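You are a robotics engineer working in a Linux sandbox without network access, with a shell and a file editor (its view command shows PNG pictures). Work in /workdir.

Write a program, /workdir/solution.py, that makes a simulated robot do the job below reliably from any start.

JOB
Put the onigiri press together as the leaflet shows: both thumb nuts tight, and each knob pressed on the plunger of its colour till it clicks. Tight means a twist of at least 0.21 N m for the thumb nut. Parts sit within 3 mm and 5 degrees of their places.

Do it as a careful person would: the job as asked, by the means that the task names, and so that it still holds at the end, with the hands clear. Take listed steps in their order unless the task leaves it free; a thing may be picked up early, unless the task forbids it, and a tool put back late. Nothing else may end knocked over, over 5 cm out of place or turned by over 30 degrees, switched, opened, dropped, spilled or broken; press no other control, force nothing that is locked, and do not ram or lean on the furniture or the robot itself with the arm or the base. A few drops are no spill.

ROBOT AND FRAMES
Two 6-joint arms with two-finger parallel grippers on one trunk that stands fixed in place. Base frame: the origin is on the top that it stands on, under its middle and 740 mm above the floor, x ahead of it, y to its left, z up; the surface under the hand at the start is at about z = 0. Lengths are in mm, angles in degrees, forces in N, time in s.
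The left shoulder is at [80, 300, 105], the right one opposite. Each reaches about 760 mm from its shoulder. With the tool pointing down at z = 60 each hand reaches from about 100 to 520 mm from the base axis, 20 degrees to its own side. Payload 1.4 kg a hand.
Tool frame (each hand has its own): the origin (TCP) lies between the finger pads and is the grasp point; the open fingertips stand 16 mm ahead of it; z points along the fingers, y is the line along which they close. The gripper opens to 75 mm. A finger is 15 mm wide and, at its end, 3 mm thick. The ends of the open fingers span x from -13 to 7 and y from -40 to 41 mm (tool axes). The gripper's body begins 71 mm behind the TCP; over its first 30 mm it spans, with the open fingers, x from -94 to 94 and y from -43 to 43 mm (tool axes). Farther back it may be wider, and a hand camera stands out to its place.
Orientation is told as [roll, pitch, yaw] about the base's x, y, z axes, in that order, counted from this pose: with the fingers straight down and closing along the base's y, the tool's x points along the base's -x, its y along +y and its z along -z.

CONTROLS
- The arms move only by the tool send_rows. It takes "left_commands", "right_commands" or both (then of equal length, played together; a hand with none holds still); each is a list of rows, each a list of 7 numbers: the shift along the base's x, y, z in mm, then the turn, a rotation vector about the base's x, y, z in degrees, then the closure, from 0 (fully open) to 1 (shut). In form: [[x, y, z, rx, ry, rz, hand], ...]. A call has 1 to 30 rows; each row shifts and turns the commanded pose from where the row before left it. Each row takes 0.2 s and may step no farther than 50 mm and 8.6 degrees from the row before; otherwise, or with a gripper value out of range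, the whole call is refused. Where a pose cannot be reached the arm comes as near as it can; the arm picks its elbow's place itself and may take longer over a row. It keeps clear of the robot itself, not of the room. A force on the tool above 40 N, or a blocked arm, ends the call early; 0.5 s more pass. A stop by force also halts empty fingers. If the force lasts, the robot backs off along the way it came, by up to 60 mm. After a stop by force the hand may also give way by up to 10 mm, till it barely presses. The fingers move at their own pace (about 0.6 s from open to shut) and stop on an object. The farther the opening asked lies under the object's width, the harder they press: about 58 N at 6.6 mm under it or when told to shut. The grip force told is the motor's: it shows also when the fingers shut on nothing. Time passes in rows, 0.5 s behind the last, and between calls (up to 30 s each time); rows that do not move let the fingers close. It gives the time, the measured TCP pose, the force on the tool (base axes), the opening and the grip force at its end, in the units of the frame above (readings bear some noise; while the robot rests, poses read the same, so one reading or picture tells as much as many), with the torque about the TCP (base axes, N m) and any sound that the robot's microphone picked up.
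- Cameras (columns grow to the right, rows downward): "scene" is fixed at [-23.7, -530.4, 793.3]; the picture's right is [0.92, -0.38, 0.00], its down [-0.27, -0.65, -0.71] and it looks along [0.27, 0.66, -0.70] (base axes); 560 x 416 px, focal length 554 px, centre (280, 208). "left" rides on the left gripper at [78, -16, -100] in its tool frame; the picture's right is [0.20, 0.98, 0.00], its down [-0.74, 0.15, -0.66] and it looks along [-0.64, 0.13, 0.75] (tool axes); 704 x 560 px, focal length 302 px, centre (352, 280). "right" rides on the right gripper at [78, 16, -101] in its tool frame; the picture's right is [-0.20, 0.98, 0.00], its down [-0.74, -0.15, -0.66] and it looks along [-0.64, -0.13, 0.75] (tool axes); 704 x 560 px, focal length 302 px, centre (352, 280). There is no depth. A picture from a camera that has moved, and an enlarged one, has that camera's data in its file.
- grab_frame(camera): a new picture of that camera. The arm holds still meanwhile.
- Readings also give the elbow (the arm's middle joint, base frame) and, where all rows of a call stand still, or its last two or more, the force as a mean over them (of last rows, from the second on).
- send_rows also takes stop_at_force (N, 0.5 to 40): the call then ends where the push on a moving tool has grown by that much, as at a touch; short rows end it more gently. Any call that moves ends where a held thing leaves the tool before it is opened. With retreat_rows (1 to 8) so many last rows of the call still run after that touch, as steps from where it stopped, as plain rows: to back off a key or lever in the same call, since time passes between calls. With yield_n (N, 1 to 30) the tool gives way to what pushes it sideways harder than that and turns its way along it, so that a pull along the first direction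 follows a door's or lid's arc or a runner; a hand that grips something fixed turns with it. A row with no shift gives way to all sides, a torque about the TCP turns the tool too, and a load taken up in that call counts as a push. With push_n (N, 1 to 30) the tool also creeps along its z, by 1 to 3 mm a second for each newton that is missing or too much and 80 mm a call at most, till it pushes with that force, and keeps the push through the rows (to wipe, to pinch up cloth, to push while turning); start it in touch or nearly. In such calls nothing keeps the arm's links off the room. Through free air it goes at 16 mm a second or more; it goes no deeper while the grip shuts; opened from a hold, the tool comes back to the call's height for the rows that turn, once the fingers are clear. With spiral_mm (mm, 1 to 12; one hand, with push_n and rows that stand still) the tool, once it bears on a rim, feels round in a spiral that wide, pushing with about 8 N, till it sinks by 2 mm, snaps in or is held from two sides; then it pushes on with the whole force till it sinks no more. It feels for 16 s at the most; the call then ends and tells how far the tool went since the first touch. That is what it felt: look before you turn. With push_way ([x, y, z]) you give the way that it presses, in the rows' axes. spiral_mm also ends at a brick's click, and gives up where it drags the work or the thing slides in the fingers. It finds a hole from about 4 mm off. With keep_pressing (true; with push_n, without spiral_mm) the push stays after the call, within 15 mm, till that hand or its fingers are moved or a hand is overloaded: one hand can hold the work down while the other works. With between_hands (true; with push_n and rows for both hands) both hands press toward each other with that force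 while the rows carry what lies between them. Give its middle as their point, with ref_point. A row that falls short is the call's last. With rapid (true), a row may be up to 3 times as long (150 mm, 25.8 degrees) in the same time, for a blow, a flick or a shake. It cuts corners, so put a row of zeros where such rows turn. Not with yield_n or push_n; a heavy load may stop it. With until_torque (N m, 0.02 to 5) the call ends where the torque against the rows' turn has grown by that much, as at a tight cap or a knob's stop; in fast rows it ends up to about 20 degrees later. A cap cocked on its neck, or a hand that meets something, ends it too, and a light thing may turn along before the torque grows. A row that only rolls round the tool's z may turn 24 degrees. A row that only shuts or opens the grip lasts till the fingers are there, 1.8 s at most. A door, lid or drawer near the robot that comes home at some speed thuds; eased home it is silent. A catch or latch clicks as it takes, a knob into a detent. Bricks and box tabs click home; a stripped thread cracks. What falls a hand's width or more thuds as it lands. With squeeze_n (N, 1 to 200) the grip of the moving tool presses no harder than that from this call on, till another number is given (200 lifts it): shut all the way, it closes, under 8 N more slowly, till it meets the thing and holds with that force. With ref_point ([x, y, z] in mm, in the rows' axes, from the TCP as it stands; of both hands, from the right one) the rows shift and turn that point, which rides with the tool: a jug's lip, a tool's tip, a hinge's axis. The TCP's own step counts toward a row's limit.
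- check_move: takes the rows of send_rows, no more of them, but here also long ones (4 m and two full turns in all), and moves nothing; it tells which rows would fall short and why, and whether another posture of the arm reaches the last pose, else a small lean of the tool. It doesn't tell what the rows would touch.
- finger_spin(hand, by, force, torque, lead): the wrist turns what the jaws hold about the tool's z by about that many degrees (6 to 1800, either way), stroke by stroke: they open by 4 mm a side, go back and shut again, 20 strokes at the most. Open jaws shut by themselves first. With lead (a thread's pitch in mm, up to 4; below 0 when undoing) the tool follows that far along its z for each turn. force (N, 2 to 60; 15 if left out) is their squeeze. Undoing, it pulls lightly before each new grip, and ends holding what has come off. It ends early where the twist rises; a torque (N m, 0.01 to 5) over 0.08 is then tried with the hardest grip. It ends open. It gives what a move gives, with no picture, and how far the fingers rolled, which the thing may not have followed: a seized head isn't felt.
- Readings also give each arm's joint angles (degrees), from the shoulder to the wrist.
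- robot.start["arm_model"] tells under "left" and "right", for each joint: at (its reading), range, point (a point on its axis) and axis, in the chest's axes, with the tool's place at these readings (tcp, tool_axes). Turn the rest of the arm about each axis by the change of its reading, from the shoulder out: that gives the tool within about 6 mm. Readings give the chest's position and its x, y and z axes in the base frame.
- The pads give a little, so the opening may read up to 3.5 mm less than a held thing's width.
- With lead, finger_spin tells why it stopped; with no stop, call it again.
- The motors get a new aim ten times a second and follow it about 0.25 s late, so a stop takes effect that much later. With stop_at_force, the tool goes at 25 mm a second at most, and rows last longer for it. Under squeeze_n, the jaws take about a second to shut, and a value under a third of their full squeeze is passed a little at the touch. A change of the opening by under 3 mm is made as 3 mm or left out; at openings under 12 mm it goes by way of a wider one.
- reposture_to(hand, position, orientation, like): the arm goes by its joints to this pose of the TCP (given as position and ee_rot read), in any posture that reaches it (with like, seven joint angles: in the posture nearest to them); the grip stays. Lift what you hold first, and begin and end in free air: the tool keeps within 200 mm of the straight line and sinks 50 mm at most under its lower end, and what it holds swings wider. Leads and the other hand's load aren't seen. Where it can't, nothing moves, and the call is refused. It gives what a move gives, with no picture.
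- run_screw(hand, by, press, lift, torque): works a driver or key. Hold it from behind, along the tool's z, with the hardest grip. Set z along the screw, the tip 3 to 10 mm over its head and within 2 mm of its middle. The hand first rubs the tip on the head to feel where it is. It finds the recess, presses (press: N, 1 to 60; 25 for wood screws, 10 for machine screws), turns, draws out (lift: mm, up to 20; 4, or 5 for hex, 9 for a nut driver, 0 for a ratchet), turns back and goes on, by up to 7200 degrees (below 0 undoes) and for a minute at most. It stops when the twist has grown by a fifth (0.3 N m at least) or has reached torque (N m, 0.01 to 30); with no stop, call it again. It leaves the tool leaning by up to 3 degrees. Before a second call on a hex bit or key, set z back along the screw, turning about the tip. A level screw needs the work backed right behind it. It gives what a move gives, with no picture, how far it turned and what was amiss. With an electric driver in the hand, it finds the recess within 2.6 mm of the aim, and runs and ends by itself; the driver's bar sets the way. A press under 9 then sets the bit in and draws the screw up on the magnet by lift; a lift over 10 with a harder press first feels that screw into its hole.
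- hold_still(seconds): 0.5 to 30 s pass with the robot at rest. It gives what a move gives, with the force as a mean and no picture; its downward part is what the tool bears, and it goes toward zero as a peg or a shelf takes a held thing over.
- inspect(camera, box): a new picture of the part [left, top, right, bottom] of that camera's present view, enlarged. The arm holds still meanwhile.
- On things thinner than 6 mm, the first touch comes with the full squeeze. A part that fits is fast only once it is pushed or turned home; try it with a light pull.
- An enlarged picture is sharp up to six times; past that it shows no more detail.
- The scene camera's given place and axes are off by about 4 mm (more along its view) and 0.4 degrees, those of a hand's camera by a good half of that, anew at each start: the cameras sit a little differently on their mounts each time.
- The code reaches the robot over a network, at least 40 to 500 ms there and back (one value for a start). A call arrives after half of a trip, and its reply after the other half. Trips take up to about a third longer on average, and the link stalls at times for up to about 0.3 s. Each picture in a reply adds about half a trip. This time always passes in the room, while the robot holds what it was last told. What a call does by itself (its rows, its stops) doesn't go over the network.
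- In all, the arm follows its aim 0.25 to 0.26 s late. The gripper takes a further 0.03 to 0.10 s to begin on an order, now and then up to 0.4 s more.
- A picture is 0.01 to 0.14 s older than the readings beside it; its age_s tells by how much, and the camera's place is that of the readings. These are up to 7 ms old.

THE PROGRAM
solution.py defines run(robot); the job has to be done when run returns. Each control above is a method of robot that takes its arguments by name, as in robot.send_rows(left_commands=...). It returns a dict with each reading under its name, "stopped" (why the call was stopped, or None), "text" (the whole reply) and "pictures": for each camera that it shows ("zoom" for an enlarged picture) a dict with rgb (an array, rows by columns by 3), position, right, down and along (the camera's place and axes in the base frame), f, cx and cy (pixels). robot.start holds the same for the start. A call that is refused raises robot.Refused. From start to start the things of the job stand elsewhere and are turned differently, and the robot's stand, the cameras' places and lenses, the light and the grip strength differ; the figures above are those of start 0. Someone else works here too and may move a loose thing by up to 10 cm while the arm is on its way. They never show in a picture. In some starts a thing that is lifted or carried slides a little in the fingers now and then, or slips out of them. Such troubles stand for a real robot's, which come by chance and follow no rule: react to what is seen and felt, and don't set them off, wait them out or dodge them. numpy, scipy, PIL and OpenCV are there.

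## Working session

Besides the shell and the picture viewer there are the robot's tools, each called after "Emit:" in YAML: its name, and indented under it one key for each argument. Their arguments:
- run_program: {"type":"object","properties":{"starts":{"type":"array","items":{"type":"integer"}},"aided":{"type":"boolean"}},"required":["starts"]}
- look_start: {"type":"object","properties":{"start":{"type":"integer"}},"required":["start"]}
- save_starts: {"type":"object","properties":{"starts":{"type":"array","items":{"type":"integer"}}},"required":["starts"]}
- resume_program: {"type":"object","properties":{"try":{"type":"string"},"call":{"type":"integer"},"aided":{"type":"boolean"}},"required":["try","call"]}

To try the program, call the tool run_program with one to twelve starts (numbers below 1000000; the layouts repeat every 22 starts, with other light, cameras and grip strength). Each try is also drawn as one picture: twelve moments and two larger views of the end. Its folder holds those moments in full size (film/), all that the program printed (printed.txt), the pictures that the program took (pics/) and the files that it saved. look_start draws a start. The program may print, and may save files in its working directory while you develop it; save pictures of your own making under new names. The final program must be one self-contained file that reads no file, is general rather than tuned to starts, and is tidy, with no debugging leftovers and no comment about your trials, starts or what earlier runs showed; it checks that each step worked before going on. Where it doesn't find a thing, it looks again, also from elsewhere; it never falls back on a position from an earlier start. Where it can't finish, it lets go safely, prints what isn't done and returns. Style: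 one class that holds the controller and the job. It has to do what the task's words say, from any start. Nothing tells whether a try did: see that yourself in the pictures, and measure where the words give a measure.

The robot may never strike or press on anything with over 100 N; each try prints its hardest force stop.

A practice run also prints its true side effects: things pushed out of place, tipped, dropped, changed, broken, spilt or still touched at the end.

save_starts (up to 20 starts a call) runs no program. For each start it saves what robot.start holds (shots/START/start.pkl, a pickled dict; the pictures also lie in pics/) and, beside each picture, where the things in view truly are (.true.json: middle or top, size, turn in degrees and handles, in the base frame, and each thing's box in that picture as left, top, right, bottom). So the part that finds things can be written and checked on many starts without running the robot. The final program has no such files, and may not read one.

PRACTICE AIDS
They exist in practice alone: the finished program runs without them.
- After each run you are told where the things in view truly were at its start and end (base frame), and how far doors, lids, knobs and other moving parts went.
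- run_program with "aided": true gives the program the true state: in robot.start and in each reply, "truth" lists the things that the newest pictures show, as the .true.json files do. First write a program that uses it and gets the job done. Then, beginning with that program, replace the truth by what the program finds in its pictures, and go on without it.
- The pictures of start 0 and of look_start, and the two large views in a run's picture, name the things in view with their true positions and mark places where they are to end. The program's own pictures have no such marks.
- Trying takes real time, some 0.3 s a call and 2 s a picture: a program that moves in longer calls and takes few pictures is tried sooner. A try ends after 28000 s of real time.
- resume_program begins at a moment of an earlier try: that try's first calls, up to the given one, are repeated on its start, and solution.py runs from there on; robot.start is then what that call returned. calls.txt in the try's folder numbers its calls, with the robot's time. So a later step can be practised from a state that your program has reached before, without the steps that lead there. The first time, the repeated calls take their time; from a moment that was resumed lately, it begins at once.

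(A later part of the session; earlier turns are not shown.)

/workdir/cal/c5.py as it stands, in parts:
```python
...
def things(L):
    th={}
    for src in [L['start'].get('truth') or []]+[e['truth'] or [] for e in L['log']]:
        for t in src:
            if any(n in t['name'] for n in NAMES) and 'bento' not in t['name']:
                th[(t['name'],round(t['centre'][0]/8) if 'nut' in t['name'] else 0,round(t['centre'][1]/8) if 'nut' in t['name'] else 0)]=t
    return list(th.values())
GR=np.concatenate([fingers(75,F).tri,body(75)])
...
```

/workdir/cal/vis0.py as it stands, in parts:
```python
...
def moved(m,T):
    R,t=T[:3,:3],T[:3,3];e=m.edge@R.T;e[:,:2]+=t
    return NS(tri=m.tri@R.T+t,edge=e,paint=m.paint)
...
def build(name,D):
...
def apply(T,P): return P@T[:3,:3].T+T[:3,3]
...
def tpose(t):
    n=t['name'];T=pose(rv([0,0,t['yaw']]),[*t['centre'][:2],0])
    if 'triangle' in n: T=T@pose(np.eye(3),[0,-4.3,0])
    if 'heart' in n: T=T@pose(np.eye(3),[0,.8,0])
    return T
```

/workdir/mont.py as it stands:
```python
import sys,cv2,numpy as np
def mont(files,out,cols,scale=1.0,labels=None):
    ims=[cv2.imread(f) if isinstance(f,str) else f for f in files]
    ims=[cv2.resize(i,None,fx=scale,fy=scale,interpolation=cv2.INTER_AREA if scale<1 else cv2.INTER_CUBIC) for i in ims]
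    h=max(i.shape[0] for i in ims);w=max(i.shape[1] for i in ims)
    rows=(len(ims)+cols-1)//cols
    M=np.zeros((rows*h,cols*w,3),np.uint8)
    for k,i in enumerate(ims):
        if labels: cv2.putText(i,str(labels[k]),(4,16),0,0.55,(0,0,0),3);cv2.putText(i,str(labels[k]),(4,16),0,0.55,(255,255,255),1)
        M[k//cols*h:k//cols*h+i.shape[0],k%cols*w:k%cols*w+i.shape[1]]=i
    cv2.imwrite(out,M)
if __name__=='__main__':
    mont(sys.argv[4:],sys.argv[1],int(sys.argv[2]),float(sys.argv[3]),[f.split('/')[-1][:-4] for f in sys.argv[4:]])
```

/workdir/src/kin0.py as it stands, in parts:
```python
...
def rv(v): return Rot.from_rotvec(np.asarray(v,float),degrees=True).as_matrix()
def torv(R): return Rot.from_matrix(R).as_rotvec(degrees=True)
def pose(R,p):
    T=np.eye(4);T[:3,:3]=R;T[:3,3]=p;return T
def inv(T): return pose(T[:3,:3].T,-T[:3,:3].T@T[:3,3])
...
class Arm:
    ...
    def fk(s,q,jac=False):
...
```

```bash
cd /workdir; cat > cal/c6.py <<'E'
from vis0 import *
from scipy.optimize import least_squares
data=pickle.load(open('cal/kin5.pkl','rb'))
arms={run:Arm(pickle.load(open(run+'/log.pkl','rb'))['start'],'left') for run in data}
def tw(x): return pose(rv(x[3:]),x[:3])
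def lg(X): return np.r_[X[:3,3],np.radians(torv(X[:3,:3]))]
def grav(arm,q):
    T,A,P=arm.fk(q,True)
    com=[(P[1]+P[2])/2,(P[2]+P[3])/2,P[4],T[:3,3]-100*T[:3,2]-40*T[:3,0]];m=[1.3,1.0,.7,.9];first=[1,2,3,5]
    return np.array([sum(mm*9.81e-3*np.cross(c-P[j],[0,0,-1])@A[j] for c,mm,f in zip(com,m,first) if f>=j) for j in range(6)])
def model(arm,r,x):
    q=r['q'];dq=x[:6]+x[6:12]*r['g']
    B=pose(np.eye(3),[60,300,0]);B=B@tw(x[18:24])@inv(B)
    Mt=B@arm.fk(q+dq)@inv(arm.fk(q))@r['M']
    return Mt@inv(r['M'])@r['C']@tw(x[12:18])
def run(sig,show=False):
    tot=0;n=0;X=[];E=[]
    for name,rows in data.items():
        arm=arms[name];rows=[r for r in rows if r['n']>200]
        for r in rows: r['g']=grav(arm,r['q']);r['L']=np.linalg.cholesky(np.linalg.inv(r['cov'])).T
        def res(y):
            x=y*sig
            return np.r_[np.concatenate([r['L']@lg(inv(r['C'])@r['Ct']@inv(model(arm,r,x))@r['C']) for r in rows]),y]
        s=least_squares(res,np.zeros(24),method='lm');x=s.x*sig;tot+=2*s.cost;n+=6*len(rows);X.append(x)
        for r in rows:
            if r['n']>700:
                P=r['C']@np.array([0,-60,230,1.]);E.append((model(arm,r,x)@inv(r['Ct'])@P-P)[:3])
        if show: print(name[9:],f'{2*s.cost/6/len(rows):.2f}',np.round(x,2))
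    print('chi',tot/n,'rms',np.sqrt(np.mean(np.square(E),0)).round(2));return np.array(X)
np.set_printoptions(linewidth=220,suppress=True)
off=[2]*6;sag=[0,.3,.3,.5,.5,0];cam=[1.5]*3+[.2]*3
for nm,s in [('off+cam',off+[0]*6+cam+[0]*6),('off+sag+cam',off+sag+cam+[0]*6),('off+cam+base',off+[0]*6+cam+[3,3,3,.5,.5,0]),('all',off+sag+cam+[3,3,3,.5,.5,0])]:
    print(nm);X=run(np.array(s,float),nm=='all');print(X.mean(0).round(2));print(X.std(0).round(2))
r=data['runs/011_start5'];print([x['g'].round(2) for x in r if 'g' in x])
E
time OMP_NUM_THREADS=1 python3 cal/c6.py
```

```text
off+cam
chi 82.92559518193752 rms [2.09 1.68 3.33]
[-0.1   0.25  0.68 -1.08 -0.42 -1.03  0.    0.    0.    0.    0.    0.    0.74  1.11 -6.19 -0.17 -0.05 -0.    0.    0.    0.    0.    0.    0.  ]
[0.33 0.46 2.99 3.15 0.86 1.97 0.   0.   0.   0.   0.   0.   2.51 4.32 8.45 0.74 0.18 0.12 0.   0.   0.   0.   0.   0.  ]
off+sag+cam
chi 79.38441894196079 rms [2.14 1.61 3.37]
[-0.05 -0.67  0.05 -0.09 -0.34 -0.96  0.    0.06 -0.04  0.24  0.16  0.    0.53 -0.97 -0.43  0.14 -0.06  0.    0.    0.    0.    0.    0.    0.  ]
[0.34 1.17 1.85 1.9  0.89 1.96 0.   0.08 0.54 0.45 0.46 0.   2.65 3.65 2.12 0.46 0.18 0.09 0.   0.   0.   0.   0.   0.  ]
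off+cam+base
chi 3.3901987528840087 rms [0.31 0.42 0.61]
[-0.07  0.8  -1.71  1.26 -0.51 -1.08  0.    0.    0.    0.    0.    0.    0.78  0.89 -1.56 -0.06  0.   -0.01  0.75  0.23 -9.09  0.06 -0.9   0.  ]
[0.25 0.25 0.68 1.51 0.89 1.87 0.   0.   0.   0.   0.   0.   1.4  1.87 1.08 0.07 0.05 0.06 5.12 1.81 2.78 0.15 0.21 0.  ]
all
start1 1.72 [ 0.04 -1.04  0.74 -1.03 -0.48  1.62  0.    0.14 -0.11  0.16 -0.04  0.   -1.23 -0.81  0.29  0.   -0.01  0.04 -4.16  2.03 -2.67  0.17 -0.82  0.  ]
start11 2.61 [ 0.26  0.49 -0.04 -2.09  0.6  -4.62  0.   -0.    0.11  0.34  0.09  0.    0.55 -0.29 -0.49 -0.   -0.01  0.02 -5.1  -4.04 -1.65 -0.17 -1.08  0.  ]
start13 0.80 [-0.11  0.12 -0.97 -0.03 -0.21 -0.07  0.    0.08  0.1   0.34 -0.01  0.    0.17 -0.69 -0.99 -0.04  0.01  0.02 -1.29  0.31 -0.86 -0.   -1.17  0.  ]
start16 2.92 [ 0.06 -0.23  0.63 -0.16 -0.21 -0.38  0.    0.04  0.    0.64 -0.02  0.    3.41  2.38  1.59  0.07  0.01 -0.15  2.72  1.06  1.83 -0.   -0.66  0.  ]
start18 1.29 [ 0.3   0.4   1.22 -0.34  0.09  0.11  0.    0.05  0.04  0.57  0.02  0.    1.54  1.81  1.81  0.08  0.03 -0.05  8.1   1.4   0.66  0.01 -1.35  0.  ]
start19 3.61 [-0.17  0.1  -0.19 -1.96 -0.24 -1.17  0.    0.06 -0.1   0.03 -0.05  0.    1.52 -0.16 -0.28 -0.02  0.02 -0.03 -9.91 -0.38 -1.58  0.26 -0.68  0.  ]
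start21 1.47 [-0.39  0.6  -0.61 -0.91 -0.94 -1.93  0.    0.01  0.09  0.47  0.02  0.   -0.58 -0.69 -0.67 -0.03 -0.06  0.03 -0.75  0.29 -1.85 -0.02 -0.79  0.  ]
start24 1.95 [-0.28 -0.53  0.07  0.05 -0.97 -3.58  0.    0.13  0.09  0.17  0.18  0.    1.65  0.72 -0.28  0.03 -0.03 -0.07  2.43 -1.18  1.16 -0.07 -1.05  0.  ]
start3 4.37 [-0.17  0.32  1.22  1.48 -2.21  0.43  0.    0.04 -0.34  0.54  0.06  0.    0.97 -0.32  0.31  0.1   0.07  0.04  5.07  2.94 -5.6   0.13 -0.95  0.  ]
start5 1.44 [-0.03 -0.02 -0.19  1.53 -0.34  1.21  0.    0.02  0.05  0.75  0.03  0.   -1.71  0.16 -0.65 -0.02  0.    0.06  7.96  1.93 -0.76  0.19 -0.64  0.  ]
start6 2.63 [ 0.48 -1.17  1.31  0.06  1.02 -0.75  0.    0.16 -0.12  0.2   0.11  0.   -0.04  0.73  1.1   0.03 -0.06 -0.08  2.43 -0.52 -1.28 -0.1  -0.83  0.  ]
start7 4.32 [-0.35  0.02  1.7  -0.42 -1.95 -3.4   0.    0.05 -0.27  0.24 -0.02  0.    2.41  0.77  1.61  0.12  0.09 -0.02  0.64 -1.06 -1.83  0.35 -0.78  0.  ]
chi 2.4574224497991253 rms [0.26 0.4  0.54]
[-0.03 -0.08  0.41 -0.32 -0.49 -1.04  0.    0.06 -0.04  0.37  0.03  0.    0.72  0.3   0.28  0.03  0.01 -0.01  0.68  0.23 -1.2   0.06 -0.9   0.  ]
[0.26 0.55 0.81 1.07 0.89 1.89 0.   0.05 0.14 0.21 0.06 0.   1.43 0.97 0.96 0.05 0.04 0.06 5.1  1.79 1.85 0.15 0.21 0.  ]
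[array([ 0.  ,  3.47,  5.35,  0.24, -0.  ,  0.  ]), array([ 0.  ,  3.48,  5.34,  0.23,  0.  , -0.  ]), array([ 0.  ,  3.48,  5.34,  0.23,  0.  , -0.  ]), array([ 0.  ,  3.48,  5.36,  0.25,  0.  , -0.  ]), array([ 0.  ,  7.6 ,  5.56,  0.65, -0.  ,  0.  ]), array([ 0.  ,  7.65,  5.56,  0.65, -0.  ,  0.  ]), array([ 0.  ,  7.67,  5.57,  0.66, -0.  ,  0.  ])]
real	0m15.670s
user	0m15.414s
sys	0m0.115s
```

```bash
cd /workdir
cat > cal/c7.py <<'E'
from c5 import *
data=pickle.load(open('cal/kin5.pkl','rb'));S={}
def mask(p,tri):
    m=np.zeros(p['rgb'].shape[:2],np.uint8);tri=tri[(tri[:,:,2]>15).all(1)]
    for t in np.round(pix(p,tri)-.5).astype(np.int32): cv2.fillConvexPoly(m,t,1)
    return m
for run,rows in data.items():
    L=pickle.load(open(run+'/log.pkl','rb'));th=things(L);acc={}
    for r in rows:
        if r['n']<200: continue
        p=L['log'][r['k']]['pic'];hsv=cv2.cvtColor(cv2.GaussianBlur(p['rgb'],(0,0),1).astype(np.float32)/255,cv2.COLOR_RGB2HSV)
        g=cv2.dilate(mask(p,apply(inv(r['C'])@r['M'],GR)),np.ones((15,15)));g[420:]=1
        ms=[mask(p,moved(build(u['name'],D),inv(r['Ct'])@tpose(u)).tri) for u in th];tot=sum(ms)
        for u,m in zip(th,ms):
            n=u['name'];key=SH.get(n.split()[0],n.split()[0])
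            if 'plate' in n: continue
            k=cv2.erode(((m>0)&(tot==1)&(g==0)).astype(np.uint8),np.ones((5,5)))>0
            acc.setdefault(key,[]).append(hsv[k])
        c=th[0]['centre']
        tb=np.array([[x,y,0] for x in np.arange(120,540,4) for y in np.arange(c[1]-250,c[1]+200,4)],float);P=apply(inv(r['Ct']),tb);uv=pix(p,P[P[:,2]>30]).astype(int);uv=uv[(uv>=0).all(1)&(uv<[704,560]).all(1)]
        free=(cv2.dilate(tot,np.ones((7,7)))==0)&(g==0);uv=uv[free[uv[:,1],uv[:,0]]];acc.setdefault('table',[]).append(hsv[uv[:,1],uv[:,0]])
    S[run]={k:np.concatenate(v) for k,v in acc.items()}
for k in['pink','onigiri','yellow','guide','table','green','thumb']:
    print(k)
    for run in S:
        a=S[run][k].copy();a[:,0]=np.where(a[:,0]>270,a[:,0]-360,a[:,0])
        print('  ',run[14:].ljust(3),*[np.percentile(a[:,i]*(100 if i else 1),[3,25,50,75,97]).round().astype(int) for i in range(3)])
E
python3 cal/c7.py; python3 -c "
import pickle,cv2,glob
from mont import mont
ims=[]
for r in sorted(glob.glob('runs/011_*')):
    L=pickle.load(open(r+'/log.pkl','rb'))['log'];k=6 if L[0]['truth'][0]['centre'][1]<300 else 7
    ims.append(L[k]['pic']['rgb'][:330,:,::-1].copy())
mont(ims,'v/a.png',3,.8,[r[14:] for r in sorted(glob.glob('runs/011_*'))])"
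```

```text
pink
   1   [-26 -23 -21 -17  -8] [33 43 52 63 72] [ 51  76  85  91 100]
   11  [-28 -25 -18 -13  -7] [18 47 63 71 79] [28 56 70 82 93]
   13  [-24 -20 -19 -16  -8] [30 35 55 63 73] [49 71 76 92 95]
   16  [-38 -33 -32 -26 -15] [24 34 45 60 69] [ 53  76  85  93 100]
   18  [-34 -27 -24 -21 -10] [10 29 37 54 69] [ 65  78  87  93 100]
   19  [-26 -24 -22 -18  -7] [19 38 53 63 73] [ 48  86  95  99 100]
   21  [-27 -23 -17 -11  -6] [24 46 63 70 77] [29 56 71 81 96]
   24  [-22 -19 -17 -11  -4] [25 40 53 64 77] [ 60  77  85  91 100]
   3   [-36 -26 -21 -18  -6] [10 20 29 45 75] [ 55  93  98 100 100]
   5   [-26 -22 -20 -16  -7] [33 38 50 63 77] [42 76 84 88 97]
   6   [-41 -32 -31 -29 -12] [20 36 46 56 72] [ 58  84  89  93 100]
   7   [-23 -20 -17 -14  -6] [28 41 50 60 76] [39 60 65 69 77]
onigiri
   1   [-5 -3 -3 -1 14] [22 49 53 56 65] [45 64 68 70 78]
   11  [-10  -8  -7  -4  12] [13 39 44 49 63] [38 62 64 71 78]
   13  [-4 -2 -1  1 35] [ 9 50 54 58 65] [42 60 64 66 72]
   16  [-13 -11  -9  -6  26] [ 5 38 44 49 67] [42 62 71 76 81]
   18  [-7 -5 -3 -1 30] [ 8 40 46 51 69] [54 68 71 74 78]
   19  [-6 -4 -2  0 21] [20 38 44 48 73] [57 76 81 83 91]
   21  [-9 -8 -6 -4 19] [22 39 45 49 62] [38 64 71 73 77]
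   24  [-2  1  2  3 24] [25 47 52 56 68] [50 71 78 80 85]
   3   [-8 -5 -4 -2 21] [16 48 53 57 72] [45 60 65 77 89]
   5   [-8 -6 -5 -3 19] [15 46 51 55 72] [42 60 65 71 76]
   6   [-15 -13 -11  -9  10] [10 39 45 51 65] [53 70 75 77 89]
   7   [-3 -1  0  3 27] [21 45 50 55 75] [36 51 56 62 67]
yellow
   1   [37 45 48 49 50] [55 72 80 87 92] [40 73 82 88 98]
   11  [31 43 48 51 52] [55 71 79 86 94] [31 62 73 81 95]
   13  [37 49 50 51 52] [53 74 84 90 95] [46 78 82 89 94]
   16  [37 48 51 53 55] [43 71 82 85 89] [47 67 75 83 99]
   18  [38 51 52 53 54] [28 61 79 85 91] [51 74 83 91 99]
   19  [35 47 49 51 55] [48 73 81 86 91] [ 49  83  92  98 100]
   21  [35 40 48 51 53] [61 78 86 90 94] [29 58 71 81 91]
   24  [34 45 48 50 52] [50 70 81 88 94] [ 52  78  86  97 100]
   3   [33 46 49 51 59] [28 56 80 86 96] [ 34  78  92  99 100]
   5   [33 43 47 49 50] [52 70 80 88 92] [41 69 76 82 96]
   6   [36 48 51 53 56] [22 68 77 83 89] [ 52  75  85  93 100]
   7   [34 45 49 51 52] [17 69 86 90 96] [29 57 64 69 81]
guide
   1   [27 34 36 36 37] [32 37 41 49 63] [53 70 80 83 87]
   11  [29 36 37 38 40] [24 28 31 45 58] [47 65 78 82 83]
   13  [28 35 40 41 42] [34 37 43 54 63] [43 60 75 78 80]
   16  [28 39 41 44 46] [20 24 38 47 56] [44 71 80 86 93]
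   18  [34 41 43 44 45] [26 29 31 47 58] [53 69 79 83 86]
   19  [30 37 38 38 39] [28 31 38 48 60] [58 81 93 94 98]
   21  [32 39 40 42 43] [23 27 31 44 58] [51 70 81 84 92]
   24  [30 36 38 39 39] [32 35 38 47 64] [59 78 89 91 95]
   3   [27 35 37 37 38] [33 39 45 52 61] [42 65 73 75 80]
   5   [26 34 35 36 38] [30 33 41 51 63] [41 64 70 77 84]
   6   [29 37 38 39 41] [20 23 29 41 55] [54 74 85 89 97]
   7   [32 39 40 41 42] [30 33 38 47 64] [42 56 65 67 69]
table
   1   [19 23 27 29 31] [13 43 47 50 54] [45 58 63 67 76]
   11  [17 23 26 28 31] [12 26 34 41 49] [45 58 64 69 76]
   13  [21 23 27 32 34] [28 45 50 52 57] [38 51 57 64 70]
   16  [19 24 29 31 34] [19 30 37 41 47] [43 57 63 69 78]
   18  [25 31 33 34 36] [16 30 37 43 52] [53 65 69 73 78]
   19  [21 27 29 30 32] [29 36 41 45 52] [59 71 76 80 85]
   21  [21 26 29 31 34] [ 9 27 35 42 49] [40 59 65 70 77]
   24  [22 29 31 32 33] [12 41 47 51 56] [55 67 73 77 87]
   3   [17 22 28 30 32] [28 38 44 49 55] [41 58 71 79 90]
   5   [17 22 26 28 30] [28 38 44 48 53] [43 56 60 66 74]
   6   [17 23 26 28 31] [16 25 30 37 45] [51 65 71 76 82]
   7   [24 31 33 34 35] [28 40 45 49 57] [39 48 51 56 64]
green
   1   [103 118 120 122 125] [21 36 50 58 62] [31 56 65 75 83]
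   11  [ 84 116 121 124 126] [32 47 56 60 65] [14 35 54 62 71]
   13  [ 82 109 115 118 121] [29 49 59 64 71] [13 37 57 67 80]
   16  [112 125 127 130 137] [30 49 55 60 66] [25 53 64 71 89]
   18  [106 115 119 122 127] [22 48 58 62 65] [20 49 60 68 84]
   19  [102 116 120 122 125] [24 36 50 59 63] [26 59 73 88 94]
   21  [104 117 124 130 133] [16 35 49 60 64] [22 41 63 75 82]
   24  [ 94 109 112 114 119] [29 43 55 62 65] [26 48 64 78 87]
   3   [100 114 119 122 126] [22 32 55 59 66] [ 21  49  58  83 100]
   5   [ 90 112 118 122 125] [29 43 55 60 64] [24 46 57 67 80]
   6   [104 125 133 136 138] [22 37 45 55 65] [25 60 80 86 93]
   7   [ 95 113 116 119 122] [32 41 57 65 68] [19 40 49 62 73]
thumb
   1   [ 9 15 17 20 24] [ 7  9 10 15 31] [15 25 36 39 41]
   11  [-40 -30  -9   7  18] [ 1  2  5 10 29] [13 25 51 68 69]
   13  [24 30 34 40 60] [ 2  5 11 18 32] [17 24 36 51 68]
   16  [-60 213 220 225 260] [ 2  4  5  7 11] [11 31 35 54 65]
   18  [ 6 24 32 40 48] [ 4  5 10 13 20] [17 29 42 52 55]
   19  [ 9 18 21 24 30] [ 6  9 10 15 25] [16 28 45 49 53]
   21  [-60   0  27  60 210] [ 0  1  2  7 28] [ 9 22 36 44 46]
   24  [20 25 28 30 32] [19 20 21 26 39] [17 27 42 51 53]
   3   [  0  14  18 225 240] [ 1  2 10 15 31] [13 34 42 59 73]
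   5   [ 0  5  9 14 22] [ 7  9 10 18 30] [13 20 28 39 48]
   6   [-75   0 235 240 264] [ 4  6  7  8 12] [14 23 43 53 56]
   7   [26 35 39 42 48] [ 7 10 11 15 36] [10 28 43 48 52]
```

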